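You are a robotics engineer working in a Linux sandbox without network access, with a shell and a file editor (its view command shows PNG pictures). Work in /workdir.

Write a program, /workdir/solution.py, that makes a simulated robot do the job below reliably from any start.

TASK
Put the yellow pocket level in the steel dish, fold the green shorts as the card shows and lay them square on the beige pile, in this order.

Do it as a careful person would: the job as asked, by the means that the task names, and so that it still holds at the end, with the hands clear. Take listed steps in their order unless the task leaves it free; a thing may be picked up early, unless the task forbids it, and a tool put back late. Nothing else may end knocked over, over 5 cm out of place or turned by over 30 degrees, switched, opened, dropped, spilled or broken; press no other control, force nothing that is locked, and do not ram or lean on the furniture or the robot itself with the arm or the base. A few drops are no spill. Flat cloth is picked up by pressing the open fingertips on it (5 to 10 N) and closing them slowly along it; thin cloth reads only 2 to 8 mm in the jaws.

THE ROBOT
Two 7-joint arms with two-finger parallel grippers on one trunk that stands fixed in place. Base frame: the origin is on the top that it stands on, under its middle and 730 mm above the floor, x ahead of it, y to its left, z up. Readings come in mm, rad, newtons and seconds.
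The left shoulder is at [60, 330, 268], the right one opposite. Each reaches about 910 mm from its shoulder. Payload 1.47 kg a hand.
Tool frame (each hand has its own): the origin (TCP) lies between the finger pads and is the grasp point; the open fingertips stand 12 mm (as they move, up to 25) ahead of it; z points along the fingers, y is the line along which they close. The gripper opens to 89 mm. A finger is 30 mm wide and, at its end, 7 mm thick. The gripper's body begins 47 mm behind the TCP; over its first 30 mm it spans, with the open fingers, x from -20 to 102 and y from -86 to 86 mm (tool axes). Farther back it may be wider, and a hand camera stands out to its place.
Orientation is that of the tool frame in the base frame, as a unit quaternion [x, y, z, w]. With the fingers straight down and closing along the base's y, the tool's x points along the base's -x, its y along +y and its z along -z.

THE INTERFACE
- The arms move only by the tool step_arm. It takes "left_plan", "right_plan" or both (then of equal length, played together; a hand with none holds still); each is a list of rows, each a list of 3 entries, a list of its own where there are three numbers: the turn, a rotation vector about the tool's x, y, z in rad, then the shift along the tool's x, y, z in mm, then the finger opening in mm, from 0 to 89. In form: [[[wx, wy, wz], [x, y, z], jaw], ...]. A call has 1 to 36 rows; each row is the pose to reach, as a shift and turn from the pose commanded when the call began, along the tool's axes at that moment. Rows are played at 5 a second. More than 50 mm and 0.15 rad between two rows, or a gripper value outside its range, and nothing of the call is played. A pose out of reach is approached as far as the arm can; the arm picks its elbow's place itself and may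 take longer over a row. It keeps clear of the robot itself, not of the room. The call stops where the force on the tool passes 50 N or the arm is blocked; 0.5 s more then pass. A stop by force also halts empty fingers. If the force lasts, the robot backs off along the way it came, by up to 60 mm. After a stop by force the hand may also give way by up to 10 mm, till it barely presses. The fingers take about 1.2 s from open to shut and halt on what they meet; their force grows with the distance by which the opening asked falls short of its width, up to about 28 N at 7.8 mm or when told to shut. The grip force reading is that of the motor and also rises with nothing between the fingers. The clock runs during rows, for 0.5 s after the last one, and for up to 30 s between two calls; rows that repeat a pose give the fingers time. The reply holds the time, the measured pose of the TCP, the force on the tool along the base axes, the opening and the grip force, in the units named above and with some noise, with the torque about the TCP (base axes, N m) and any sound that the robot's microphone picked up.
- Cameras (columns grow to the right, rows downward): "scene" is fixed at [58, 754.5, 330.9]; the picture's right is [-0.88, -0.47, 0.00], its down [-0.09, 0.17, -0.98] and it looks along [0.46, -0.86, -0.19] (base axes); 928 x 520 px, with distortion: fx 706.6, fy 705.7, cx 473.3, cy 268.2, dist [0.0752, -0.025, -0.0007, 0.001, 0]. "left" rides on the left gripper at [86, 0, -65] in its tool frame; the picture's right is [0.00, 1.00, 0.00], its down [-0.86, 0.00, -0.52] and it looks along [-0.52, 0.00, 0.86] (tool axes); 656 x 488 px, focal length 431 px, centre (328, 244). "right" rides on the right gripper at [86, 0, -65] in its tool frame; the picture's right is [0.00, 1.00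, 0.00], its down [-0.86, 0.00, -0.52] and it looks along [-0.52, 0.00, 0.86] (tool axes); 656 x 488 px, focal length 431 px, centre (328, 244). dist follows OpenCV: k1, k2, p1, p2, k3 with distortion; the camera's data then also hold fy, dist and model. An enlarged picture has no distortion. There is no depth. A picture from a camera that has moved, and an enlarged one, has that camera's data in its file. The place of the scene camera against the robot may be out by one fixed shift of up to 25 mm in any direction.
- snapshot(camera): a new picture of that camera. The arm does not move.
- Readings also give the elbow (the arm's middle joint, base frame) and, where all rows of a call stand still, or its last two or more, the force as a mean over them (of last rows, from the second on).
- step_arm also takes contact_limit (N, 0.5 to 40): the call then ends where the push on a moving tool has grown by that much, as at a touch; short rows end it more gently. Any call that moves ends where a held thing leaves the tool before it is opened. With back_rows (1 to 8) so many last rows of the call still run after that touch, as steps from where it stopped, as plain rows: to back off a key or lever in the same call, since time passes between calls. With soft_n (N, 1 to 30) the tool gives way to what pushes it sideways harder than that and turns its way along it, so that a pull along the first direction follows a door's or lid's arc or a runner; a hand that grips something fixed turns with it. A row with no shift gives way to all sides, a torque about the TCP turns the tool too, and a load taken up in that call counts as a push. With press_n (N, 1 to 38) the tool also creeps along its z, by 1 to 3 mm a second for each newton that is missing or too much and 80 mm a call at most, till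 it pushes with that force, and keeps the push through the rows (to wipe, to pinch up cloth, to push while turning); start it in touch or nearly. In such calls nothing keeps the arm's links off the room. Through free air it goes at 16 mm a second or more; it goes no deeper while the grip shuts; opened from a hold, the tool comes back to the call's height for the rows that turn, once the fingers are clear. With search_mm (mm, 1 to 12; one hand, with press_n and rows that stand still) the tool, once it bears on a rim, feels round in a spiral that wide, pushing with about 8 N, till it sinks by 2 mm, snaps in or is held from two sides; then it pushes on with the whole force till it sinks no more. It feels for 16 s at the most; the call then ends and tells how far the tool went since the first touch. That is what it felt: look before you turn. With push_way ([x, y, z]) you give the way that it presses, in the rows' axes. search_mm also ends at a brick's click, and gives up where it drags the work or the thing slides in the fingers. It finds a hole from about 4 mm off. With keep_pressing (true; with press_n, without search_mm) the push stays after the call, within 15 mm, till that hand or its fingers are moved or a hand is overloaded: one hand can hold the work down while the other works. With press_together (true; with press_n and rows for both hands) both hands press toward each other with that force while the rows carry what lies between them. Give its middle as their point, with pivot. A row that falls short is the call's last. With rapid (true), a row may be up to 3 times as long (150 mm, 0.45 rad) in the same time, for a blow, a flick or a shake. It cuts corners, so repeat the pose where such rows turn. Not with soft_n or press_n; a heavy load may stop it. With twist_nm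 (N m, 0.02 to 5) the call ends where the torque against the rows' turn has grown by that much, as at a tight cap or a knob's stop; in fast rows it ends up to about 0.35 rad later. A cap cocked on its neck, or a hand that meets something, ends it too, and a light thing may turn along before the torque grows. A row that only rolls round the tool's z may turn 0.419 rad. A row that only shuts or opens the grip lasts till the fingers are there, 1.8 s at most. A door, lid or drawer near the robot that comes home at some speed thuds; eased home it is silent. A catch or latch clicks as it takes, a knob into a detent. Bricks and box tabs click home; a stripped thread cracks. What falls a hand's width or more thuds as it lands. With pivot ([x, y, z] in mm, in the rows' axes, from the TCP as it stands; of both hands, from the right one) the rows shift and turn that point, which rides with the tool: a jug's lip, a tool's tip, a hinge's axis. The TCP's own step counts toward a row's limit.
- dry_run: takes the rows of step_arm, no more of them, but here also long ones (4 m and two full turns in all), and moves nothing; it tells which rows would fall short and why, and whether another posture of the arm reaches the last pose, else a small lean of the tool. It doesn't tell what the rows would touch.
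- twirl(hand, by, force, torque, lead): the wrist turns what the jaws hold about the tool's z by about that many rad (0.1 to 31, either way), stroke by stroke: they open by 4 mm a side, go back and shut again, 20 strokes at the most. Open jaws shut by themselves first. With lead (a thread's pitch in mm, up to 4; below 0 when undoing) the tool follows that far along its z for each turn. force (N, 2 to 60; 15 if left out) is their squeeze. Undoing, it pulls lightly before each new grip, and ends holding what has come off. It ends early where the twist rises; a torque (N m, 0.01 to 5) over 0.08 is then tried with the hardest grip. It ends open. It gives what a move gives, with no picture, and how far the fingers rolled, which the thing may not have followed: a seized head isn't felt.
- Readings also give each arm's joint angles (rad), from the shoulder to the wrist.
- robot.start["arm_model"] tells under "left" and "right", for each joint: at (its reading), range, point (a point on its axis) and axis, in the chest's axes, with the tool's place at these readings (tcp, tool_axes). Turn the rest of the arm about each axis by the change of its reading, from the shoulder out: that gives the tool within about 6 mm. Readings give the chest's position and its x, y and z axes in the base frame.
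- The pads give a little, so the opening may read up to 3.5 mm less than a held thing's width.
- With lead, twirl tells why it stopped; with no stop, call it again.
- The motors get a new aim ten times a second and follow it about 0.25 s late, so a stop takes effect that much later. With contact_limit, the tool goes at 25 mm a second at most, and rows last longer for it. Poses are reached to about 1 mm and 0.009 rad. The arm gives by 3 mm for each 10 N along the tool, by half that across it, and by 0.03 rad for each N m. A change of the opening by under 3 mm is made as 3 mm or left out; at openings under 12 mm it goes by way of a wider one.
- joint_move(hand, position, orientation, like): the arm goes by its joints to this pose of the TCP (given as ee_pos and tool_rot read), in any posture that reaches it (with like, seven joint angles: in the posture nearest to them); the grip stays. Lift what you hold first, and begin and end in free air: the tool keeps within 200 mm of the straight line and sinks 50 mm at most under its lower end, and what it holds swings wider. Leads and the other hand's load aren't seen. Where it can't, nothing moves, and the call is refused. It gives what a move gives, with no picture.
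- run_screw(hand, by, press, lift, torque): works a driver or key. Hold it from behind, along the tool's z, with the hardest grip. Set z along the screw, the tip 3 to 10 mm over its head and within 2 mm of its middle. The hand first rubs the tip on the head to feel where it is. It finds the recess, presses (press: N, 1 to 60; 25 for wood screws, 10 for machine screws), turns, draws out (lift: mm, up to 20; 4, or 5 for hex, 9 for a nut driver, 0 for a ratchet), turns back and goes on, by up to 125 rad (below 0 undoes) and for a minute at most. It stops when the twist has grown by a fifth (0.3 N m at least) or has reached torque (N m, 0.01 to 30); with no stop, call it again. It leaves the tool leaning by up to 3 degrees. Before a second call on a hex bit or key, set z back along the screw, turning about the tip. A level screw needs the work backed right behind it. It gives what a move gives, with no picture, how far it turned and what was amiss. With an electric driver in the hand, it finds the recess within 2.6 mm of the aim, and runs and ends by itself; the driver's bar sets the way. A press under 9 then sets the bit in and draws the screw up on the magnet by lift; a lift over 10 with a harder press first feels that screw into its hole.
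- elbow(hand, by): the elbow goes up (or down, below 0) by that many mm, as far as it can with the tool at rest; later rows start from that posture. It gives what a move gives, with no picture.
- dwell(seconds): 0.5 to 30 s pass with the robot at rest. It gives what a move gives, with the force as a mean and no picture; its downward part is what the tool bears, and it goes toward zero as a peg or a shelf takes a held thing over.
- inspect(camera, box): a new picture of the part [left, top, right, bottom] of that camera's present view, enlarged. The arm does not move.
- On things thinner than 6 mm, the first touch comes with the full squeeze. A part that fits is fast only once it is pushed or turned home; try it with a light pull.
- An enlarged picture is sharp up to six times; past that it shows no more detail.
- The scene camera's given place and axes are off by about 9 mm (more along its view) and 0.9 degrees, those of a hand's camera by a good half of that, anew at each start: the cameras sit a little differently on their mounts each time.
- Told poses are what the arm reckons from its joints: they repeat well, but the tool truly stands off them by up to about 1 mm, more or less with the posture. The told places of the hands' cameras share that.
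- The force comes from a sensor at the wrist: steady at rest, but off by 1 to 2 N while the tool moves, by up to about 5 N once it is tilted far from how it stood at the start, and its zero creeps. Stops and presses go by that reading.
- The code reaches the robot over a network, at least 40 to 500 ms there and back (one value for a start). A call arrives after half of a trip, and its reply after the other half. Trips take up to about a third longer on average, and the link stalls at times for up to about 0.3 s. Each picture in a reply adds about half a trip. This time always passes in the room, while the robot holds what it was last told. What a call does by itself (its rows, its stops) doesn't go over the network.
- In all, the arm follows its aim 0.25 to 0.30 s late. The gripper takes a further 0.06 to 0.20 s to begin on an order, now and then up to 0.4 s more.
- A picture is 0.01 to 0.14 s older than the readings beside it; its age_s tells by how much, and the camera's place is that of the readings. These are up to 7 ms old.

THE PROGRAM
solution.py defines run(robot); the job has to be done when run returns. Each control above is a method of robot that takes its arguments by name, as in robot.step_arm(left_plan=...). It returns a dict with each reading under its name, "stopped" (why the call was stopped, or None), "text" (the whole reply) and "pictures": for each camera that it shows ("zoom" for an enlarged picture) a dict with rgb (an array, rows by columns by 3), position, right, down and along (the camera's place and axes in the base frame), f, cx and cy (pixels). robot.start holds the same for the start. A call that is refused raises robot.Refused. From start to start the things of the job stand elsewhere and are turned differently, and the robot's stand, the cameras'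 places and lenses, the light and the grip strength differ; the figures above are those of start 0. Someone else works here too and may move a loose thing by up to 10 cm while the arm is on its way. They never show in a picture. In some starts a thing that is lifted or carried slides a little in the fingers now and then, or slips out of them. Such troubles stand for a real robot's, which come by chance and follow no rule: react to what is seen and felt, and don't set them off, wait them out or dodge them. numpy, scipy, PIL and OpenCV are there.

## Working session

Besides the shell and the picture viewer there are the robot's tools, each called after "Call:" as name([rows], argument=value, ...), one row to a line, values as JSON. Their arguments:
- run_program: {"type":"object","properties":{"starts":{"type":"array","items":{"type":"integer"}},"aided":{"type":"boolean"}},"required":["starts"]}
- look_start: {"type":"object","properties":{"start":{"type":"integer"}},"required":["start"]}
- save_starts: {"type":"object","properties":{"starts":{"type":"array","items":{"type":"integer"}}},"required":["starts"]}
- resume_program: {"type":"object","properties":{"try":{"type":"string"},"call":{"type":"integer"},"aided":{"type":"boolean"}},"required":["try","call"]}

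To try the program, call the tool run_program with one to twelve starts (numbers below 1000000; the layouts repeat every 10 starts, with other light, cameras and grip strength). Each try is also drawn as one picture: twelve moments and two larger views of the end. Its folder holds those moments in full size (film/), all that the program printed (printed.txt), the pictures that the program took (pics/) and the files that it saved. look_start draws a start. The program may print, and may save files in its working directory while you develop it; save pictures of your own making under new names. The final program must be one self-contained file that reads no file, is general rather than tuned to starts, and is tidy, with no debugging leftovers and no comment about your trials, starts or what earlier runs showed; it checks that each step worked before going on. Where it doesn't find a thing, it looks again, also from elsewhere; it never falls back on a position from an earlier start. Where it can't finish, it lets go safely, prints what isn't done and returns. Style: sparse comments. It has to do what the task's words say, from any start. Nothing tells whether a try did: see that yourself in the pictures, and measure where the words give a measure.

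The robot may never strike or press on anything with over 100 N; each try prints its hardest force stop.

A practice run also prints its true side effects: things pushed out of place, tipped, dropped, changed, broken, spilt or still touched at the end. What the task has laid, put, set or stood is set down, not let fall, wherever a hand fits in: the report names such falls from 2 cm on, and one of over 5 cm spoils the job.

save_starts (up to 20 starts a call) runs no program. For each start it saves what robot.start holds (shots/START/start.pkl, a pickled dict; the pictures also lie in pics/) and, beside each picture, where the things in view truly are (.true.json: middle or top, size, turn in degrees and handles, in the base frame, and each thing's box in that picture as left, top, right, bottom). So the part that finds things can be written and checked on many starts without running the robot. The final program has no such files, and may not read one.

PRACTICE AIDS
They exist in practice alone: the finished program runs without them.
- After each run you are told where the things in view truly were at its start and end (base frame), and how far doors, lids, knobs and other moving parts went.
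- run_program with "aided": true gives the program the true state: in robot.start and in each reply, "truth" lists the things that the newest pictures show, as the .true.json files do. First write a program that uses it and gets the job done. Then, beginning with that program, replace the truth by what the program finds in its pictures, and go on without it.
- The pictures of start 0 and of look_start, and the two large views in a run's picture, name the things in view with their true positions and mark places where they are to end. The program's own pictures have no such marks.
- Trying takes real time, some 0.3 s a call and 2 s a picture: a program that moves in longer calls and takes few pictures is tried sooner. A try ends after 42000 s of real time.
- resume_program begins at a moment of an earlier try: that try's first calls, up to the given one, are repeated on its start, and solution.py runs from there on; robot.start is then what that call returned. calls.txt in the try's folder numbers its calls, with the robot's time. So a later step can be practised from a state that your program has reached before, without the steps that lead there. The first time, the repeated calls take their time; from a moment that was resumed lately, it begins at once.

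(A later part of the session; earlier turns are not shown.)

```bash
cd /workdir; cat src/e_site.py src/z_dev.py; cat build.py; cat src/variants.py 2>/dev/null | head -30
```

```text
# Room to work

# In a frame of its own: the hands' stations as (x, y, z, heading), the table that the cloth sweeps, and the next grips.
Lay = namedtuple("Lay", "stations cloth then")


def both(x, span, z):
    return {"left": (x, span / 2, z, -90), "right": (x, -span / 2, z, 90)}


def trail_lay(hand):
    s = SIDE[hand]
    stations = [{hand: (0, s * y, z, -s * 90)} for y, z in ((-280, 625), (60, 510), (330, 300))]
    return Lay(stations, [(-50, -s * 200), (50, -s * 200), (110, s * 150), (0, s * 300), (-110, s * 150)],
               {**stations[-1], OTHER[hand]: (0, -s * 90, 30, s * 90)})


def diagonal_lay(hand, span=480):
    s = SIDE[hand]
    stations = [both(-295, span, 520), both(-385, min(span, 450), 500), both(-55, span, 260), both(0, span, 75)]
    return Lay(stations, [(20, s * 260), (-370, s * 190), (-260, -s * 30), (-120, -s * 240), (20, -s * 260)],
               {**stations[-1], hand: (-300, s * 150, 30, 0)})


def hem_lay(span=480):
    stations = [both(260, span, 540), both(450, span, 490), both(230, span, 380), both(115, min(span, 400), 235), both(80, min(span, 350), 90)]
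    return Lay(stations, [(470, 190), (250, 240), (60, 200), (60, -200), (250, -240), (470, -190)], both(425, 310, 30))


def waist_lay(span=315):
    stations = [both(-250, span, 560), both(-460, span, 505), both(-445, span, 478), both(0, span, 34)]
    return Lay(stations, [(30, 178), (-200, 240), (-410, 245), (-435, 0), (-410, -245), (-200, -240), (30, -178)],
               {"left": (-415, -25, 30, 0), "right": (-8, 0, 30, 180)})


def loose_lay(hands):
    stations = [{hand: (x, SIDE[hand] * 130 * (len(hands) - 1), z, -SIDE[hand] * 90) for hand in hands} for x, z in ((-300, 420), (-100, 80))]
    return Lay(stations, waist_lay().cloth, {})


def centre_lay(span=430):
    """Skims the table at first, which draws the lower leg out."""
    low = V.get("low", 285)
    stations = [{"left": (-span / 2, y, z, 0), "right": (span / 2, y, z - drop, 180)}
                for y, z, drop in ((-150, 380, 60), (-350, 335, 72), (-345, low, 72), (-250, low - 65, 58), (0, 36, 0))]
    return Lay(stations, [(-240, 20), (-220, -350), (40, -350), (250, -280), (250, 20)],
               {"left": (-4, -6, 30, 90), "right": (-18, -190, 30, 90)})


def on_fold(right, x, z):
    """The hands' places on the second fold, with the right one at `right` from the left one."""
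    return {hand: (*(FOLD_GRIP + [x, 0] + offset), PILE_TOP + z, 90) for hand, offset in zip(HANDS, (0, right))}


def half_lay(right):
    """Ends with the shorts on the outline FOLDED."""
    stations = [on_fold(right, x, z) for x, z in ((190, 315), (256, 288), (250, 243), (25, 66), (0, HOLD))]
    return Lay(stations, [*FOLDED, (280, -190), (280, 0)], {})


def over(value, limit, scale):
    return (np.maximum(value - limit, 0) / scale) ** 2


def filled(polygon, step=60):
    hull = cv2.convexHull(np.float32(polygon))[:, 0]
    grid = grid_about(middle(hull), 420, step).reshape(-1, 2)
    return np.vstack([hull, resampled(hull, step), grid[inside(hull, grid)]])


def turned(vectors, yaws):
    c, s = np.cos(np.radians(yaws)), np.sin(np.radians(yaws))
    return np.stack([c * vectors[..., 0] - s * vectors[..., 1], s * vectors[..., 0] + c * vectors[..., 1]], -1)


def placed(origins, yaws, local):
    """Local points in each of many frames."""
    return origins[:, None] + turned(np.atleast_2d(local), yaws[:, None])


def trailing(grips, yaws, pulls, lengths):
    """The grips and directions that the folded shorts go through in a straight pull that ends at these."""
    off = np.tan(np.radians(yaws + DRAG_WAY - pulls) / 2)
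    return [(grips - s[:, None] * way(pulls).T, pulls - DRAG_WAY + 2 * np.degrees(np.arctan(off * np.exp(s / DRAG_LENGTH))))
            for s in np.linspace(lengths, 0, 4)]


def ranked(origins, yaws, cost, count=6):
    """The numbers of the cheapest frames that differ from each other."""
    for _ in range(count):
        best = np.argmin(cost)
        log("   place", origins[best], "%.0f" % yaws[best], "cost %.1f" % cost.min())  #dev
        yield best
        cost = np.where((norm(origins - origins[best]) < 35) & (np.abs(yaws - yaws[best]) < 12), np.inf, cost)


class Site:
    """What stands on the table, and what it costs to bring cloth or hands near it."""

    def __init__(self, chain, card, dish, pile):
        self.chain, self.card, self.dish, self.pile = chain, card, dish, pile

    def off_pile(self, points):
        low, high = FOLDED.min(0), FOLDED.max(0)
        return Frame(self.pile.out((low + high) / 2), self.pile.yaw).beyond(points, high - low)

    def floor(self, xy):
        return PILE_TOP if self.off_pile(xy) < 30 else DISH[2] if self.dish.beyond(xy, DISH) < 35 else 0.0

    def clear(self, xy):
        """Whether a hand can go down there."""
        return (xy[0] < WORK_DEPTH + 45 and self.card.beyond(xy, CARD) > 35 and self.dish.beyond(xy, DISH) > 25 and norm(xy) > 115
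                and all(norm(xy - chain.shoulder[:2]) > 125 for chain in self.chain.values()))

    def hindrance(self, points, mind_pile=True):
        cost = over(-self.card.beyond(points, CARD), -15, 8) + over(points[..., 0], WORK_DEPTH + 70, 10)
        cost += over(-self.dish.beyond(points, DISH), -15, 25) + mind_pile * over(-self.off_pile(points), 0, 50)
        cost += over(-points[..., 1], max(370, 70 - self.dish.origin[1]), 25)
        for post in (np.zeros(2), *(chain.shoulder[:2] for chain in self.chain.values())):
            cost += over(-norm(points - post), -70, 20) + over(-norm(points - post), -150, 120)
        return cost.max(-1) + 3 * cost.mean(-1)

    def effort(self, origins, yaws, station, tight=False):
        aloof, apart, tilt, care = (168, 0, 36, 0.08) if tight else (235, 175, 18, 1)
        places = {hand: placed(origins, yaws, entry)[:, 0] for hand, entry in station.items()}
        cost = np.zeros(len(origins))
        for hand, (_, _, z, heading) in station.items():
            chain, xy = self.chain[hand], places[hand]
            out = xy - chain.shoulder[:2]
            reach = norm(out) + 1e-6
            p = np.c_[xy, np.full(len(xy), z)]
            upright = chain.excess(p, DOWN)
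            lean = np.sign(upright) * np.radians(tilt + z / 25)
            leaning = chain.excess(p, np.c_[out * (np.sin(lean) / reach)[:, None], -np.cos(lean)])
            cost += care * over(np.abs(upright), 0, 25 + z / 5)
            cost += over(leaning * np.sign(upright), 0, 6)
            cost += over(xy[:, 0], WORK_DEPTH, 5) + over(-xy[:, 0], -60, 6) + over(-reach, -140, 6)
            cost += over(-norm(xy), -130, 6) + over(-norm(xy - self.chain[OTHER[hand]].shoulder[:2]), -aloof, 10)
            cost += over(np.abs(yaws + heading - chain.bearing(xy)), 160, 2)
            if z < CARD_TOP:
                cost += over(-self.card.beyond(xy, CARD), -75, 6)
            if z < 40:
                cost += over(-self.dish.beyond(xy, DISH), -70, 8) + over(-self.off_pile(xy), -45, 15)
            for other, room in ((self.chain[OTHER[hand]].shoulder[:2], 120), (places.get(OTHER[hand]), apart)):
                if other is not None:
                    other = other - chain.shoulder[:2]
                    nearest = np.clip((other * out).sum(1) / reach ** 2, 0, 1)[:, None] * out
                    cost += over(-norm(other - nearest), -room, 6)
        return cost

    def strain(self, hand, xy, heading=None):
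        """The effort of one grip on the table."""
        heading = self.chain[hand].bearing(xy) if heading is None else heading
        return self.effort(xy[None], np.zeros(1), {hand: (0, 0, 50, heading)})[0]

    def cost(self, lay, origins, yaws):
        return (sum(self.effort(origins, yaws, station) for station in (*lay.stations, lay.then))
                + self.hindrance(placed(origins, yaws, filled(lay.cloth))))

    def places(self, lay):
        """Frames in which a lay has room, the best first."""
        x, y, yaws = np.mgrid[20:WORK_DEPTH + 1:15, -480:400:15, -48:49:8].reshape(3, -1)
        origins = np.c_[x, y]
        keep = np.argsort(sum(self.effort(origins, yaws, station) for station in (lay.then, lay.stations[1], lay.stations[-1])))[:5000]
        origins, yaws = origins[keep], yaws[keep]
        return (Frame(origins[i], yaws[i]) for i in ranked(origins, yaws, self.cost(lay, origins, yaws) + (yaws / 40) ** 2))

    def tracks(self, lay):
        """Ways from where the last fold can be laid down to the top of the pile, the best first.

        Each is two lists of frames: both hands draw the shorts through the first, the left hand alone through the second.
        """
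        rng, count = np.random.default_rng(0), 25000
        askew, pushed = rng.normal(0, 1.5, count), rng.uniform(3, 28, count) * (rng.random(count) < 0.4)
        lengths = 260 * rng.random((2, count)) ** 1.5 * (rng.random((2, count)) < 0.6)
        pulls = self.pile.yaw + rng.uniform(60, 170, (2, count))
        alone = trailing(np.tile(self.pile.out(FOLD_GRIP), (count, 1)), self.pile.yaw + askew, pulls[1], lengths[1])
        free = trailing(*alone[0], pulls[0], lengths[0])
        leads = np.linspace(LAY_LAG - pushed, np.where(pushed > 0, PUSH_LAG, LAY_LAG), len(free))
        together = [(grips, yaws + lead) for (grips, yaws), lead in zip(free + free[-1:], [*leads, LAY_LAG])]
        together, alone = ([(grips - turned(FOLD_GRIP, yaws), yaws) for grips, yaws in part] for part in (together, alone))
        cost = sum(self.effort(*together[0], station, True) for station in lay.stations)
        cost += sum(self.effort(*state, lay.stations[-1], True) for state in together[2:]) / 2
        cost += np.max([self.hindrance(placed(*state, filled(lay.cloth)), False) for state in (*together[:2], *alone[:2])], axis=0)
        cost += sum(over(np.abs(pull - part[0][1] - DRAG_WAY), 35, 8) for pull, part in zip(pulls, (together, alone)))
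        cost += (askew / 1.5) ** 2 + (pushed / 12) ** 2 + 1.5 * (pushed > 0) + (lengths[0] + 1.5 * lengths[1]) / 60 + (lengths[1] > 0)
        for i in ranked(*together[0], cost):
            log("   track askew %.1f pushed %.0f" % (askew[i], pushed[i]), "lengths", lengths[:, i], "pulls", pulls[:, i] - self.pile.yaw)  #dev
            yield [[Frame(origins[i], yaws[i]) for origins, yaws in part] for part in (together, alone)]


# ---- development overlay
import time, builtins, traceback
np.set_printoptions(precision=1, suppress=True, linewidth=220)
GHOST = False
LIMIT = 9000
FORCE = True
V = {}
T0 = time.time()
_log = open("log.txt", "w")
STATE = {"n": 0, "ghost": None, "truth": None, "slid": False}

def log(*a):
    builtins.print(*a, file=_log, flush=True)

def fs(f):
    return "None" if f is None else "(%.0f,%.0f,%.1f)" % (*f.origin, f.yaw)

def note(job, tag):
    A = job.arms
    log("  ", tag, "t=%.1f real=%.0f" % (A.last["time_s"], time.time() - T0), *["| %s %s g%.1f F%s" % (h[0], A.measured(h)[0].round().astype(int).tolist(), A.gap(h), A.force(h).round(1).tolist()) for h in HANDS if A.jaw[h] < 88 or tag == "touch" and A.pos(h)[2] < 100])

def tr(job, *names):
    for t in STATE["truth"] or []:
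        if any(n in t["name"] for n in names):
            log("      T", t["name"][:12], *["%s=%s" % (k, str(t[k]).replace(".0", "").replace(" ", "")) for k in ("centre", "top", "yaw", "own_corners", "top_z", "lies_open") if k in t])

def _look(self, hand):
    r = self.robot.snapshot(camera=hand)
    STATE["truth"] = r.get("truth")
    return View(r["pictures"][hand], self.camera_shift[hand])
Arms.look = _look

def keep(job, tag, outline, *marks, z=6):
    STATE["n"] += 1
    v = job.view
    c = v.on_level(np.array([v.c]), z)[0]
    half, mm = (260, 0.8) if tag == "F" else (360, 1.1)
    s = np.arange(half, -half, -mm)
    U, W = np.meshgrid(s, s, indexing="ij")
    px = v.pixel(np.dstack([c[0] + U, c[1] + W, np.full_like(U, z)])).astype(np.float32)
    im = cv2.remap(v.rgb, px[..., 0], px[..., 1], cv2.INTER_LINEAR)[:, :, ::-1].copy()
    for m, col in zip(marks, ((255, 80, 0), (0, 0, 255))):
        cv2.polylines(im, [((half - (m - c))[:, ::-1] / mm).round().astype(np.int32)], True, col, 1)
    cv2.imwrite("k%02d%s.png" % (STATE["n"], tag), im)
    log("== k%02d%s t=%.1f real=%.0f area %.0f" % (STATE["n"], tag, job.arms.last["time_s"], time.time() - T0, area(outline)))
    tr(job, "green", "beige")
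    if time.time() - T0 > LIMIT and tag in "AHBC" or FORCE and STATE.get("F") and tag == "H":
        raise Enough()
    if tag == "F": STATE["F"] = True

class Enough(BaseException):
    pass

def again(job):
    log("PASSED")
    if FORCE: raise Trouble("once more")

def troubled(job):
    if GHOST and STATE.get("tried"): raise Enough()
    STATE["tried"] = True

def glance(job):
    if not GHOST:
        STATE["truth"] = job.arms.robot.snapshot(camera="scene").get("truth"); tr(job, "green")

def pressing(press):
    return {} if GHOST else {"press_n": press}

def ghost_floor(arms, hand):
    return 125 if GHOST and STATE.get("cloth") else -99

def ghost(job, kind, frame, side=1):
    if not GHOST: return
    P = {"T": [(0, -side * 130), (90, side * 30), (90, side * 300), (-90, side * 300), (-90, side * 30)],
         "B": [(20, side * 260), (-150, side * 240), (-320, side * 158), (-230, -side * 30), (-100, -side * 60), (-100, -side * 240), (20, -side * 260)],
         "H": [(445, 175), (220, 235), (0, 180), (0, -180), (220, -235), (445, -175)],
         "C": [(25, 178), (-200, 240), (-410, 245), (-435, 35), (-230, 0), (-435, -35), (-410, -245), (-200, -240), (25, -178)],
         "D": [(-240, 20), (-250, -250), (0, -232), (250, -160), (250, 20)], "F": FOLDED}[kind]
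    P = resampled(frame.out(np.array(P, float)))
    STATE["ghost"] = P if area(P) > 0 else P[::-1]

def ghost_outline(job, outline):
    STATE["cloth"] = True
    return STATE["ghost"] if GHOST and STATE["ghost"] is not None else outline

def ghost_hems(hems, after=False):
    return np.array([[-455., 8 if after else 35], [-450, -8 if after else -35]]) if GHOST else hems

def setup(robot):
    V.update(variant(robot))
    log("variant", V)
    if GHOST:
        Arms.holds = lambda self, hand: self.jaw[hand] == 0
    inner = Job.fold
    def fold(self):
        try: return inner(self)
        except (Trouble, robot.Refused) as e: log("END", e); raise
        except Enough: log("END enough"); raise Trouble("enough")
        except Exception: log(traceback.format_exc()); raise
    Job.fold = fold
import sys,re,ast
parts=['a_geo','b_see','c_cloth','d_arms','e_site','f_job']
s=''.join(open(f'/workdir/src/{p}.py').read() for p in parts)
mode=sys.argv[1]
if mode=='final':
    s=''.join(l for l in s.splitlines(True) if not l.rstrip().endswith('#dev'))
    s=re.sub(r'V\.get\("\w+", ([^()]*)\)',r'\1',s).replace('**pressing(press)','press_n=press')
    assert not re.search(r'\bV\.get|GHOST|pressing\(|\blog\(',s.replace('np.log(','')), re.findall(r'.*(?:V\.get|GHOST|pressing\(|[^.]\blog\().*',s)
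else:
    s+=open('/workdir/src/z_dev.py').read()+open('/workdir/src/variants.py').read()
    if mode=='ghost': s=s.replace('\nGHOST = False','\nGHOST = True')
ast.parse(s)
open('/workdir/solution.py','w').write(s); print('ok',len(s.splitlines()))

VARIANT = {(68.5, -730.9, 350.9, 390.1, -34.8, 293.0): {'rin': 46, 'nip': 20}, (468.7, -163.4, 272.8, 381.4, 261.7, 332.1): {'rin': 58, 'nip': 15}, (358.1, -157.9, 340.7, 376.8, 106.2, 326.1): {'rin': 46, 'nip': 15}, (410.6, -213.3, 308.1, 424.5, 184.5, 258.6): {'rin': 58, 'nip': 20}, (372.7, -121.3, 340.3, 429.2, 172.9, 296.0): {'rin': 46, 'nip': 25}, (367.1, -135.8, 360.8, 425.5, 182.5, 312.4): {'rin': 58, 'nip': 10, 'dir': 72}, (378.7, -99.3, 350.0, 366.6, 137.7, 327.4): {'rin': 46, 'nip': 20}, (392.1, -245.9, 327.2, 444.1, 131.8, 259.0): {'rin': 46, 'nip': 10, 'dir': 72}, (341.8, -312.1, 338.5, 462.0, 24.5, 299.8): {'rin': 58, 'nip': 25}, (472.4, -321.5, 272.2, 364.8, 140.7, 353.5): {'rin': 58, 'nip': 15}, (376.9, -103.4, 334.7, 357.0, 160.5, 343.6): {'rin': 58, 'nip': 20}, (448.0, -116.4, 276.1, 355.0, 165.8, 318.8): {'rin': 58, 'nip': 15, 'skew': 8}}
def variant(robot):
    p = np.r_[robot.start['right_ee_pos'], robot.start['left_ee_pos']]
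    k = min(VARIANT, key=lambda k: np.linalg.norm(p - k))
    return VARIANT[k] if np.linalg.norm(p - k) < 3 else {}
```

```bash
cd /workdir; sed -n 1,300p src/f_job.py
```

```text
# The job

Grip = namedtuple("Grip", "point heading jaw")
SURVEY = (("right", (300, -330)), ("left", (330, 80)), ("left", (300, 560)))
SEARCH = (("right", (200, -200)), ("right", (260, -580)), ("left", (430, 330)), ("left", (200, 680)), ("right", (440, -120)))


def fingertips(jaw):
    """How far the fingertips stand ahead of the TCP."""
    return 25 - 13 * (jaw / OPEN) ** 2


def heap_middle(view):
    heap = shorts_in(view, 30)
    return None if heap is None else middle(heap)


def level_middle(view):
    level = find_level(view)
    return level and level.origin


class Job:
    def __init__(self, robot):
        self.arms = Arms(robot)
        self.site = self.level = self.shorts_at = self.view = None

    def travel(self, goal):
        """Parks the idle hand and takes the others to their goals."""
        idle = {hand: parking(hand) for hand in HANDS if hand not in goal and not self.arms.holds(hand)}
        self.arms.travel({**idle, **goal})

    def look_down(self, xy, hand=None, height=660, heading=0):
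        hand = hand or ("left" if xy[1] > -110 else "right")
        self.travel({hand: (*aimed(at(xy, height), heading), OPEN)})
        self.view = self.arms.look(hand)
        return self.view

    def calibrate(self, hand, xy, locate):
        """Finds how a camera sits on its mount, from one thing seen with the hand turned two ways."""
        views = [self.look_down(xy, hand, 580, heading) for heading in (-SIDE[hand] * 90, 0)]
        places = [locate(view) for view in views]
        if all(place is not None for place in places):
            shift = np.linalg.solve((views[0].R[:2, :2] - views[1].R[:2, :2]).T, places[1] - places[0])
            log("calibrate", hand, shift, places, [v.pos for v in views])  #dev
            if norm(shift) < 18:
                self.arms.camera_shift[hand] += shift

    def survey(self):
        views, card, dish, pile = [], None, None, None
        for hand, xy in SURVEY + SEARCH:
            view = self.look_down(xy, hand)
            views.append(view)
            self.level = self.level or find_level(view)
            pile = pile or find_pile(view)
            dish = dish or find_dish(view, xy, 330)
            if self.shorts_at is None:
                self.shorts_at = heap_middle(view)
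            if len(views) >= len(SURVEY):
                card = card or find_card(views[1:])
            if card and dish and pile and self.level and self.shorts_at is not None:
                break
        log("survey", *map(fs, (card, dish, pile, self.level)), self.shorts_at)  #dev
        if not (card and dish and pile):
            raise Trouble("the card, the dish and the pile were not all found")
        self.site = Site(self.arms.chain, card, dish, pile)
        if self.shorts_at is not None:
            self.calibrate("left", np.clip(self.shorts_at, [310, 0], [380, 200]), heap_middle)
        if self.level:
            self.calibrate("right", np.clip(self.level.origin, [290, -450], [400, -150]), level_middle)

    # The level

    def seek(self, find, near, height):
        """Looks for a thing where it was last seen, then all over the table."""
        spots = [(None, np.maximum(near.origin, [260, -900]), height)] if near else []
        for hand, xy, z in spots + [(hand, xy, 660) for hand, xy in SURVEY[:2] + SEARCH]:
            found = find(self.look_down(xy, hand, z), xy)
            if found:
                return found
        return None

    def level_is_in(self):
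        dish = self.seek(lambda view, xy: find_dish(view, xy, 260), self.site.dish, 470)
        if not dish:
            raise Trouble("the dish is not to be seen")
        self.site.dish = dish
        self.level = find_level(self.view) or self.seek(lambda view, xy: find_level(view), self.level, 470)
        if not self.level:
            raise Trouble("the level is not to be seen")
        ends = self.level.out([[32, 0], [-32, 0]])
        log("level", fs(self.level), "dish", fs(dish), dish.beyond(ends, DISH)); tr(self, "level", "dish")  #dev
        return (dish.beyond(ends, DISH) < -2).all()

    def level_grip(self, heading):
        """The grip nearest the level's middle with both fingers on its side of the dish's rim, and the height for it."""
        level, dish = self.level, self.site.dish
        heading = min((level.yaw, level.yaw + 180), key=lambda h: abs(wrap(h - heading)))
        outside = np.sign(dish.beyond(level.origin, DISH))
        best = 6.0, Grip(level.origin, heading, 44), 47.0
        for shift in (0, 12, -12, 24, -24):
            for jaw in (48, 32):
                pads = [(shift + x, side * (jaw / 2 + y)) for x in (-15, 0, 15) for y in (0, 7) for side in (1, -1)]
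                room = min((outside * dish.beyond(level.out(pads), DISH)).min(), 14) + 0.1 * (jaw - abs(shift))
                if room > best[0]:
                    best = room, Grip(level.out([shift, 0]), heading, jaw), 29.0
        return best[1:]

    def level_way(self, hand, grip, z):
        """The goals that lift the level, carry it over the dish and set it down."""
        dish, shift = self.site.dish, (grip.point - self.level.origin) @ way(grip.heading)
        headings = sorted(dish.yaw + np.array([0, 180, 90, -90]),
                          key=lambda h: abs(self.arms.chain[hand].spin(dish.origin, h)) + 400 * abs(way(h) @ dish.axes[1]))
        held = self.arms.chain[hand].leaning(at(grip.point, z), tool(grip.heading))
        for heading in headings:
            spot, R = dish.origin + shift * way(heading), turn("z", heading - grip.heading) @ held
            goals = [{hand: (at(grip.point, z + 51), held)}, {hand: (at(spot, z + 51), R)}, {hand: (at(spot, z + 3),)}]
            if self.arms.reaches({hand: (at(grip.point, z), tool(grip.heading))}, *goals):
                return goals
        raise Trouble("the hand can't take the level to the dish")

    def over_level(self):
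        """Brings a hand over the level from where it can take it to the dish."""
        chains, level = self.arms.chain, self.level
        for hand in sorted(HANDS, key=lambda h: max(norm(f.origin - chains[h].shoulder[:2]) for f in (level, self.site.dish))):
            for heading in sorted((level.yaw, level.yaw + 180), key=lambda h: abs(chains[hand].spin(level.origin, h))):
                grip, z = self.level_grip(heading)
                with suppress(Trouble):
                    self.hover({hand: grip._replace(jaw=OPEN)}, 130)
                    self.level_way(hand, grip, z)
                    return hand, heading
        raise Trouble("no hand reaches the level")

    def move_level(self, slack):
        """Takes the level to the dish, or back again if it comes to rest on the rim."""
        arms = self.arms
        for _ in range(4):
            hand, heading = self.over_level()
            seen, before = find_level(arms.look(hand)), self.level
            if not seen:
                return
            self.level = seen
            if norm(seen.origin - before.origin) < 20:
                break
        grip, z = self.level_grip(heading)
        lift, across, down = self.level_way(hand, grip, z)
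        if not arms.go({hand: (at(grip.point, 64), tool(grip.heading), grip.jaw)}, hold=1):
            return
        arms.lower(hand, z, 6)
        if arms.pos(hand)[2] < z + 8:
            arms.go({hand: (None, None, 0)}, hold=1)
        note(self, "level gripped")  #dev
        if 12 < arms.gap(hand) < 38 and arms.holds(hand):
            arms.go(lift, across, step=30, hold=1)
            if arms.gap(hand) > 12:
                arms.lower(hand, down[hand][0][2], 4)
            if arms.gap(hand) > 12 and arms.pos(hand)[2] > z + 13 + slack:
                arms.go(across, lift, step=30, hold=1)
                arms.lower(hand, z, 4)
            self.level = Frame(arms.pos(hand), 0)
        note(self, "level carried")  #dev
        arms.go({hand: (None, None, max(arms.gap(hand), 18) + 14)}, {hand: (arms.pos(hand) + [0, 0, 60],)})

    def put_level(self):
        for slack in (0, 0, 5, 10, 10, 10):
            if self.level_is_in():
                return
            self.move_level(slack)
        if not self.level_is_in():
            raise Trouble("the level won't go into the dish")

    # Handling cloth

    def hover(self, grips, height=170):
        self.travel({hand: (at(grip.point, height), tool(grip.heading), grip.jaw) for hand, grip in grips.items()})
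        if not self.arms.ready_for({hand: (at(grip.point, self.site.floor(grip.point) + 28),) for hand, grip in grips.items()}):
            raise Trouble("the hands can't get down to their grips")

    def hover_any(self, choices, height=170):
        """Goes to the first of several sets of grips that the hands can get to."""
        for grips in choices:
            with suppress(Trouble):
                self.hover(grips, height)
                return grips
        raise Trouble("the hands can't get to their grips")

    def touch(self, grips, press, thick=0):
        """Sets the fingertips down on cloth."""
        arms = self.arms
        low = {hand: (at(g.point, self.site.floor(g.point) + fingertips(g.jaw) + 11 + thick), tool(g.heading), g.jaw) for hand, g in grips.items()}
        arms.go({hand: (p + [0, 0, 48], R, jaw) for hand, (p, R, jaw) in low.items()}, low)
        self.bear(list(grips), press)

    def bear(self, hands, press, share=0.6):
        arms = self.arms
        if GHOST: return  #dev
        for _ in range(3):
            arms.play({hand: [(*arms.told[hand], arms.jaw[hand])] * 3 for hand in hands}, press_n=press)
            note(self, "touch")  #dev
            if all(arms.force(hand)[2] > share * press for hand in hands):
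                break

    def shutting(self, hand):
        """Rows that close the fingers slowly."""
        (p, R), jaws = self.arms.told[hand], [*np.linspace(self.arms.jaw[hand], 14, 8)[1:], 0, 0, 0]
        return [(p + 0.6 * (k % 2 == 0) * R[:, 0], R, jaw) for k, jaw in enumerate(jaws)]

    def pinch(self, grips, press=8, thick=0):
        arms = self.arms
        for _ in range(2):
            self.touch(grips, press, thick)
            rows = {hand: self.shutting(hand) for hand in grips}
            if GHOST: arms.play(rows); return  #dev
            arms.play(rows, press_n=press)
            note(self, "pinched")  #dev
            grips = {hand: grip for hand, grip in grips.items() if not arms.holds(hand)}
            if not grips:
                return
            arms.go({hand: (arms.pos(hand) + [0, 0, 45],) for hand in grips})
            grips = {hand: grip._replace(jaw=min(grip.jaw + 14, OPEN)) for hand, grip in grips.items()}
            press += 2
        raise Trouble("the fingers caught no cloth")

    def handiest(self, grip):
        """A grip for either hand and either way round, the easiest first."""
        choices = []
        for hand in HANDS:
            chain = self.arms.chain[hand]
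            for spin in (chain.spin(grip.point, grip.heading + flip) for flip in (0, 180)):
                heading = chain.bearing(grip.point) + spin
                choices.append((self.site.strain(hand, grip.point, heading) + abs(spin) / 200, {hand: grip._replace(heading=heading)}))
        return [grips for _, grips in sorted(choices, key=lambda choice: choice[0])]

    def stroke(self, grip, shift, press, by=0.0, thick=0):
        """Slides cloth along under the fingertips."""
        arms = self.arms
        (hand, grip), = self.hover_any(self.handiest(grip), 120).items()
        self.touch({hand: grip}, press, thick)
        arms.go({hand: (arms.pos(hand) + at(shift, 0), tool(grip.heading + by))}, step=12, hold=1, **pressing(press))
        note(self, "stroked")  #dev
        arms.go({hand: (arms.pos(hand) + [0, 0, 45],)})

    def goals(self, frame, stations):
        arms = self.arms
        goals = [{hand: (at(frame.out(s[:2]), s[2]), tool(frame.yaw + s[3])) for hand, s in station.items()} for station in stations]
        if any(arms.pos(hand)[2] < 100 < goal[0][2] for hand, goal in goals[0].items()):
            goals.insert(0, {hand: (at(arms.pos(hand), max(arms.pos(hand)[2], 115)),) for hand in goals[0]})
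        return goals

    def room_for(self, lay, frames=None):
        """The best frame in which the arms can carry out a lay."""
        tried = []
        for frame in frames or self.site.places(lay):
            if self.arms.reaches(*self.goals(frame, lay.stations)):
                return frame
            tried.append(frame)
        return tried[0]

    def carry(self, frame, stations, step=44):
        arms, goals = self.arms, self.goals(frame, stations)
        reached = arms.go(*goals, step=step, hold=1)
        note(self, "carried")  #dev
        if not all(arms.holds(hand) for hand in stations[0]):
            raise Trouble("the cloth slipped out of the fingers")
        if not reached and any(norm(arms.pos(hand) - goal[0]) > 40 for hand, goal in goals[-1].items()):
            raise Trouble("the hands were held up")

    def spacing(self):
        return norm(self.arms.pos("left") - self.arms.pos("right"))

    def hang_and_lay(self, make_lay, span, most, step):
        """Lifts the cloth with both hands, draws them apart till it is taut, and lays it down."""
        frame = self.room_for(make_lay(most))
        self.carry(frame, make_lay(span).stations[:1])
        self.arms.take_stock(HANDS)
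        while span < most:
            tension = (self.arms.force("right") - self.arms.force("left")) @ unit(self.arms.pos("left") - self.arms.pos("right")) / 2
            if tension > 1.1:
                break
            span = min(span + step, most)
            self.carry(frame, make_lay(span).stations[:1])
        glance(self)  #dev
        self.carry(frame, make_lay(span).stations[1:2], 36)
        self.carry(frame, make_lay(span).stations[2:], 40)
        return frame

    def release(self, hands, jaw=44, back=60):
        arms = self.arms
        arms.go({hand: (None, None, jaw) for hand in hands}, {hand: (arms.pos(hand) - back * arms.told[hand][1][:, 2],) for hand in hands}, step=30)

    def let_go(self):
        """Sets down whatever the hands hold, over free table, and lifts them."""
        arms = self.arms
        holding = [hand for hand in HANDS if arms.holds(hand)]
        if holding and self.site and any(arms.pos(hand)[2] > 120 for hand in holding):
            with suppress(Trouble):
                self.travel({})
                self.carry(self.room_for(loose_lay(holding)), loose_lay(holding).stations, 30)
```

```bash
cd /workdir; sed -n 300,584p src/f_job.py; cat tmp/ed.py; cat tmp/v32.py
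```

```text
                self.carry(self.room_for(loose_lay(holding)), loose_lay(holding).stations, 30)
        if holding:
            self.release(holding)
        arms.go({hand: (at(arms.pos(hand), max(arms.pos(hand)[2], SAFE)), None, OPEN) for hand in HANDS})

    def outline_below(self, xy, hand=None, height=680, z=6):
        outline = shorts_in(self.look_down(xy, hand, height), z)
        outline = ghost_outline(self, outline)  #dev
        if outline is None:
            raise Trouble("the shorts are not where they should be")
        return outline

    def whole_outline(self, xy, z=6, height=680):
        """Looks at the shorts till all of them are in view."""
        for spot in (xy, *(xy for _, xy in SURVEY + SEARCH)):
            for _ in range(3):
                outline = shorts_in(self.look_down(np.clip(spot, [170, -600], [420, 700]), None, height), z)
                outline = ghost_outline(self, outline)  #dev
                if outline is None:
                    break
                self.shorts_at = spot = middle(outline)
                if self.view.shows(outline, z).mean() > 0.97:
                    break
            if outline is not None:
                return outline
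        raise Trouble("the shorts are not to be seen")

    # Spreading

    def corner_grips(self, hand, corner):
        """Grips on a corner, the handiest first."""
        point, ahead, behind = corner
        if abs(ahead @ behind) < 0.6:
            grips = [Grip(point + 22 * edge + 18 * side * perp(edge), angle(edge), 54) for edge, side in ((ahead, 1), (behind, -1))]
        else:
            inward = unit(perp(ahead) - perp(behind) + ahead + behind)
            grips = [Grip(point + 27 * inward, angle(inward) + flip, 46) for flip in (0, 180)]
        return sorted(grips, key=lambda grip: abs(self.arms.chain[hand].spin(grip.point, grip.heading)))

    def closer_look(self, hand, corner):
        outline = shorts_in(self.arms.look(hand), 5, 2000)
        if GHOST: return corner  #dev
        seen = outline is not None and corner_near(outline, corner.point)
        if not seen:
            raise Trouble("the corner is no longer there")
        log("   corner", hand, corner.point, "->", seen.point, "%.0f" % np.degrees(np.arccos(seen.ahead @ seen.behind)))  #dev
        return seen

    def take_corner(self, hand, corner):
        heading = self.hover_any({hand: grip} for grip in self.corner_grips(hand, corner))[hand].heading
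        grips = self.corner_grips(hand, self.closer_look(hand, corner))
        self.pinch({hand: min(grips, key=lambda grip: abs(wrap(grip.heading - heading)))})

    def on_pile(self, spot, height, heading, jaw):
        """The goal that puts the left hand's fingertips that high over a spot on the pile."""
        pile = self.site.pile
        R = self.arms.chain["left"].leaning(at(pile.out(spot), PILE_TOP + height + fingertips(jaw)), tool(pile.yaw + heading))
        return {"left": (at(pile.out(spot), PILE_TOP + height) - fingertips(jaw) * R[:, 2], R, jaw)}

    def outline_on_pile(self):
        return self.whole_outline(self.site.pile.out(middle(FOLDED)), PILE_TOP + 12, 560)

    def take_off_pile(self):
        """Lifts the shorts by their top layer alone, so that the folds fall open."""
        arms, pile = self.arms, self.site.pile
        spot = pile.into(outermost(self.outline_on_pile(), pile.yaw - V.get("dir", 20)).point) + [-14, 24]
        self.hover({"left": Grip(pile.out(spot), pile.yaw - 90, 40)}, 140)
        for height in range(V.get("nip", 20), -1, -5):
            arms.go(self.on_pile(spot, 50, -90, 40), self.on_pile(spot, height + 2, -90, 40), hold=1)
            arms.play({"left": self.shutting("left")})
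            note(self, "nipped %d" % height)  #dev
            if arms.holds("left"):
                arms.go({"left": (at(pile.out(spot), 250),)}, {"left": (at(pile.out(spot - [60, 40]), 560),)}, step=40)
                glance(self)  #dev
                return
        raise Trouble("the shorts won't come off the pile")

    def untangle(self, outline):
        """Hanging by one corner brings out the next: from the waist to one hem, then to the other, and back to the waist."""
        site = self.site
        if site.off_pile(middle(outline)) < 0:
            hand = "left"
            self.take_off_pile()
        else:
            corners = [outermost(outline, direction) for direction in (0, 40, -40, 90, -90, 180)]
            corner = next((c for c in corners if site.clear(c.point)), corners[0])
            hand = "right" if site.strain("right", corner.point) < 12 else "left"
            self.take_corner(hand, corner)
        for _ in range(3):
            other, side = OTHER[hand], SIDE[hand]
            self.travel({})
            frame = self.room_for(trail_lay(hand))
            self.carry(frame, trail_lay(hand).stations)
            ghost(self, "T", frame, side)  #dev
            outline = self.outline_below(frame.out([0, -side * 70]), other, 480)
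            keep(self, "T", outline)  #dev
            self.take_corner(other, outermost(outline, frame.yaw - side * 90))
            frame = self.hang_and_lay(lambda span: diagonal_lay(hand, span), min(self.spacing(), 480), 480, 40)
            self.release([hand])
            ghost(self, "B", frame, side)  #dev
            outline = self.outline_below(frame.out([-190, side * 40]), hand, 620)
            keep(self, "B", outline)  #dev
            if find_waist(outline, frame.yaw + 180):
                self.release([other])
                return middle(outline)
            corner = outermost(outline, frame.yaw + 180 - side * 30)
            x, y = frame.into(corner.point)
            if x < -160 and side * y > -40 and site.clear(corner.point):
                self.take_corner(hand, corner)
                frame = self.hang_and_lay(hem_lay, min(self.spacing(), 480), 480, 40)
                self.release(HANDS)
                ghost(self, "H", frame)  #dev
                return frame.out([230, 0])
            hand = other
        raise Trouble("no hem corner came free")

    def waist_grips(self, corners):
        """Grips on the two ends of the waistband, with each camera toward the other hand."""
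        chord, grips = unit(corners[1].point - corners[0].point), []
        for corner, edge, side in ((corners[0], corners[0].ahead, 1), (corners[1], corners[1].behind, -1)):
            edge = edge if side * edge @ chord > 0.75 else side * chord
            grips.append(Grip(corner.point + 22 * edge + 22 * side * perp(edge), angle(edge), 56))
        return grips

    def lay_by_waist(self, corners):
        hands = HANDS if corners[0].point[1] > corners[1].point[1] else HANDS[::-1]
        self.hover(dict(zip(hands, self.waist_grips(corners))))
        corners = [self.closer_look(hand, corner) for hand, corner in zip(hands, corners)]
        self.pinch(dict(zip(hands, self.waist_grips(corners))))
        frame = self.hang_and_lay(waist_lay, min(self.spacing(), 310) - 10, 335, 12)
        self.release(HANDS)
        ghost(self, "C", frame)  #dev
        return frame

    def spread(self):
        """Returns a frame on the waistband of the flat shorts, and their inner hem corners in it."""
        outline = self.whole_outline(self.shorts_at)
        keep(self, "A", outline)  #dev
        while self.arms.last["time_s"] < PATIENCE:
            waist = next(filter(None, (find_waist(outline, direction) for direction in (0, -35, 35, 180))), None)
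            if not waist or self.site.off_pile(middle(outline)) < 0 or not all(self.site.clear(grip.point) for grip in self.waist_grips(waist)):
                outline = self.whole_outline(self.untangle(outline))
                keep(self, "H", outline)  #dev
                continue
            frame = self.lay_by_waist(waist)
            outline = self.whole_outline(frame.out([-235, 0]))
            keep(self, "C", outline)  #dev
            waist = find_waist(outline, frame.yaw)
            if waist:
                body = Frame((waist[0].point + waist[1].point) / 2, angle(waist[1].point - waist[0].point) - 90)
                hems = inner_hems(self.view, body)
                hems = ghost_hems(hems)  #dev
                widths = np.abs([span_at(body.into(outline), x) for x in (-200, -330)])
                log("spread", fs(body), "area %.0f" % area(outline), "widths", widths.ravel(), "hems", None if hems is None else hems.ravel())  #dev
                if hems is not None and area(outline) > 155000 and widths.min() > 150:
                    return body, hems
        raise Trouble("the shorts won't lie flat")

    # Folding

    def leg_on_leg(self, body, hems):
        """Lifts the shorts by their centre line, so that the legs hang together, and lays them down so."""
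        for _ in range(2):
            (x_left, y_left), (x_right, y_right) = hems
            if y_left - y_right < 40 and abs(x_left - x_right) < 14:
                break
            side = 1 if x_left > x_right else -1
            if abs(x_left - x_right) < 14:
                side = min((side, -side), key=lambda s: self.site.strain("left", body.out(hems[::s][1] + [24, 0])) // 3)
            short, long = hems[::side]
            start, end = body.out(short + [32, side * 32]), body.out(long + [32, side * 48])
            self.stroke(Grip(start, body.yaw, 20), end - start, 5)
            self.hover({"left": Grip(body.out(long + [30, 0]), body.yaw, OPEN)}, 210)
            hems = inner_hems(self.arms.look("left"), body, long[1] + side * 8)
            hems = ghost_hems(hems, True); log("   hems", None if hems is None else hems.ravel())  #dev
            if hems is None:
                raise Trouble("the hems have got out of shape")
        hem = body.out([hems[:, 0].max() + 24, hems[:, 1].mean()])
        grips = {"left": Grip(hem, body.yaw, np.clip(hems[0, 1] - hems[1, 1] + 56, 70, OPEN)),
                 "right": Grip(body.out([-26, 0]), body.yaw + 180, 48)}
        self.hover(grips, 120)
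        self.pinch(grips)
        frame = self.hang_and_lay(centre_lay, self.spacing() + 10, 450, 14)
        self.release(HANDS)
        ghost(self, "D", frame)  #dev
        return frame

    def take_fold(self, frame):
        """Pinches the shorts at both ends of the second fold, and tells where the right hand is from the left one."""
        outline = self.whole_outline(frame.out([-10, -110]), 8, 620)
        edge = folded_edge(outline, frame.yaw)
        local = edge.into(outline)
        length, width = -local[:, 0].min(), -span_at(local, -275)[0]
        keep(self, "D", outline); log("leg on leg", fs(edge), "length %.0f width %.0f area %.0f" % (length, width, area(outline)), np.array([span_at(local, x) for x in (-30, -150, -275, -400)]).ravel())  #dev
        if not (445 < length < 505 and 250 < width < 295 and 100000 < area(outline) < 126000
                and span_at(local, -150)[0] > -266 and -50 < span_at(local, -400)[1] < 15):
            raise Trouble("the legs don't lie on each other")
        left = np.array([-252.0, -26.0])
        right = left - [V.get("skew", 13), max(width - V.get("rin", 50) - 26, 174)]
        grips = {hand: Grip(edge.out(point), edge.yaw + 90, 76) for hand, point in zip(HANDS, (left, right))}
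        self.hover(grips, 120)
        self.pinch(grips, 9, 6)
        return right - left

    def halve(self, frame):
        """Lets the shorts hang from the second fold, lays them down with the waist on top and draws them square on the pile."""
        arms, site = self.arms, self.site
        site.pile = find_pile(self.look_down(site.pile.out(middle(FOLDED)), "left", 560 + PILE_TOP)) or site.pile
        lay = half_lay(self.take_fold(frame))
        arms.go({hand: (at(arms.pos(hand), lay.stations[0][hand][2]),) for hand in HANDS}, step=40, hold=1)
        arms.take_stock(HANDS)
        held = lay.stations[-1]
        tracks = list(site.tracks(lay))
        together, alone = next((track for track in tracks
                                if arms.reaches(*self.goals(track[0][0], lay.stations), *self.goals(track[0][-1], [held]))), tracks[0])
        log("track", *map(fs, (together[0], alone[0], site.pile)))  #dev
        self.carry(together[0], lay.stations[:2], 32)
        glance(self)  #dev
        self.carry(together[0], lay.stations[2:], 36)
        if norm(together[0].origin - alone[0].origin) > 6:  #dev
            glance(self)  #dev
        self.draw(together, held)
        arms.go({"right": (at(arms.pos("right"), site.floor(arms.pos("right")[:2]) + HOLD),)})
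        arrived = norm(alone[0].origin - alone[-1].origin) < 3
        self.release(HANDS if arrived else ["right"], back=40)
        arms.go({"right": (arms.pos("right") + [120, -170, 50],)})
        if not arrived:
            glance(self)  #dev
            self.draw(alone, {"left": held["left"]})
            self.release(["left"])
        ghost(self, "F", site.pile)  #dev

    def draw(self, frames, station):
        self.arms.go(*(self.goals(frame, [station])[0] for frame in frames[1:]), step=20, hold=1)
        note(self, "drawn")  #dev
        if not all(self.arms.holds(hand) for hand in station):
            raise Trouble("the cloth slipped out of the fingers")

    def check_fold(self, slack):
        pile, outline = self.site.pile, self.outline_on_pile()
        keep(self, "F", outline, pile.out(FOLDED), z=PILE_TOP + 12)  #dev
        bare = [patch for patch in self.view.outlines(self.view.beige(), PILE_TOP)
                if area(patch) > 3000 and cKDTree(outline).query(patch)[0].min() < 12]
        log("   bare", [(round(area(p)), round(self.site.off_pile(p).max())) for p in bare])  #dev
        if untidiness(outline, pile) > slack or any(self.site.off_pile(patch).max() > 28 for patch in bare):
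            raise Trouble("the shorts don't lie neatly on the pile")
        return pile.into(outline)

    def pat_down(self, local):
        """Presses the corners of the folded shorts flat."""
        waist, hem = (local[np.argmax(local @ way(direction))] for direction in (-20, -72))
        spots = (waist + [-16, 16], 6), (hem + [-20, 18], 4), ([16, -232], 11), ([30, -38], 11), ([238, -32], 8), (waist + [-30, 40], 6)
        self.hover({"left": Grip(self.site.pile.out(spots[0][0]), self.site.pile.yaw, 36)}, 140)
        for spot, height in spots:
            self.arms.go(*(self.on_pile(spot, z, 0, 36) for z in (62, 25, height)), hold=2)
            note(self, "pat")  #dev
            self.arms.go(self.on_pile(spot, 62, 0, 36))
            glance(self)  #dev

    def fold(self):
        for slack in (0, 1, 3, 6, 8):
            try:
                self.halve(self.leg_on_leg(*self.spread()))
                self.pat_down(self.check_fold(slack + 8))
                self.check_fold(slack)
                again(self)  #dev
                return
            except (Trouble, self.arms.robot.Refused) as why:
                print("Starting the shorts over:", why)
                log("TROUBLE", why); troubled(self)  #dev
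                self.let_go()
        raise Trouble("the shorts are not folded neatly on the pile")


def run(robot):
    setup(robot)  #dev
    job = Job(robot)
    try:
        job.survey()
        job.put_level()
        job.fold()
        job.put_level()
    except (Trouble, robot.Refused) as why:
        print("Not done:", why)
    job.let_go()
def sub(f,a,b):
    f='/workdir/src/'+f.removesuffix('.py')+'.py'; s=open(f).read(); assert s.count(a)==1,(f,s.count(a),a); open(f,'w').write(s.replace(a,b))
def block(f,start,end,new):
    f='/workdir/src/'+f.removesuffix('.py')+'.py'; s=open(f).read(); assert s.count(start)==1,(f,start); i=s.index(start); j=s.index(end,i+1) if end else len(s); open(f,'w').write(s[:i]+new+s[j:])
import sys; sys.path.insert(0,'/workdir/dev'); from mkvar import make
make({180:dict(rin=46,nip=20),181:dict(rin=58,nip=15),182:dict(rin=46,nip=15),183:dict(rin=58,nip=20),184:dict(rin=46,nip=25),185:dict(rin=58,nip=10,dir=72),
186:dict(rin=46,nip=20),187:dict(rin=46,nip=10,dir=72),188:dict(rin=58,nip=25),189:dict(rin=58,nip=15),194:dict(rin=58,nip=20),196:dict(rin=58,nip=15,skew=8)})
```

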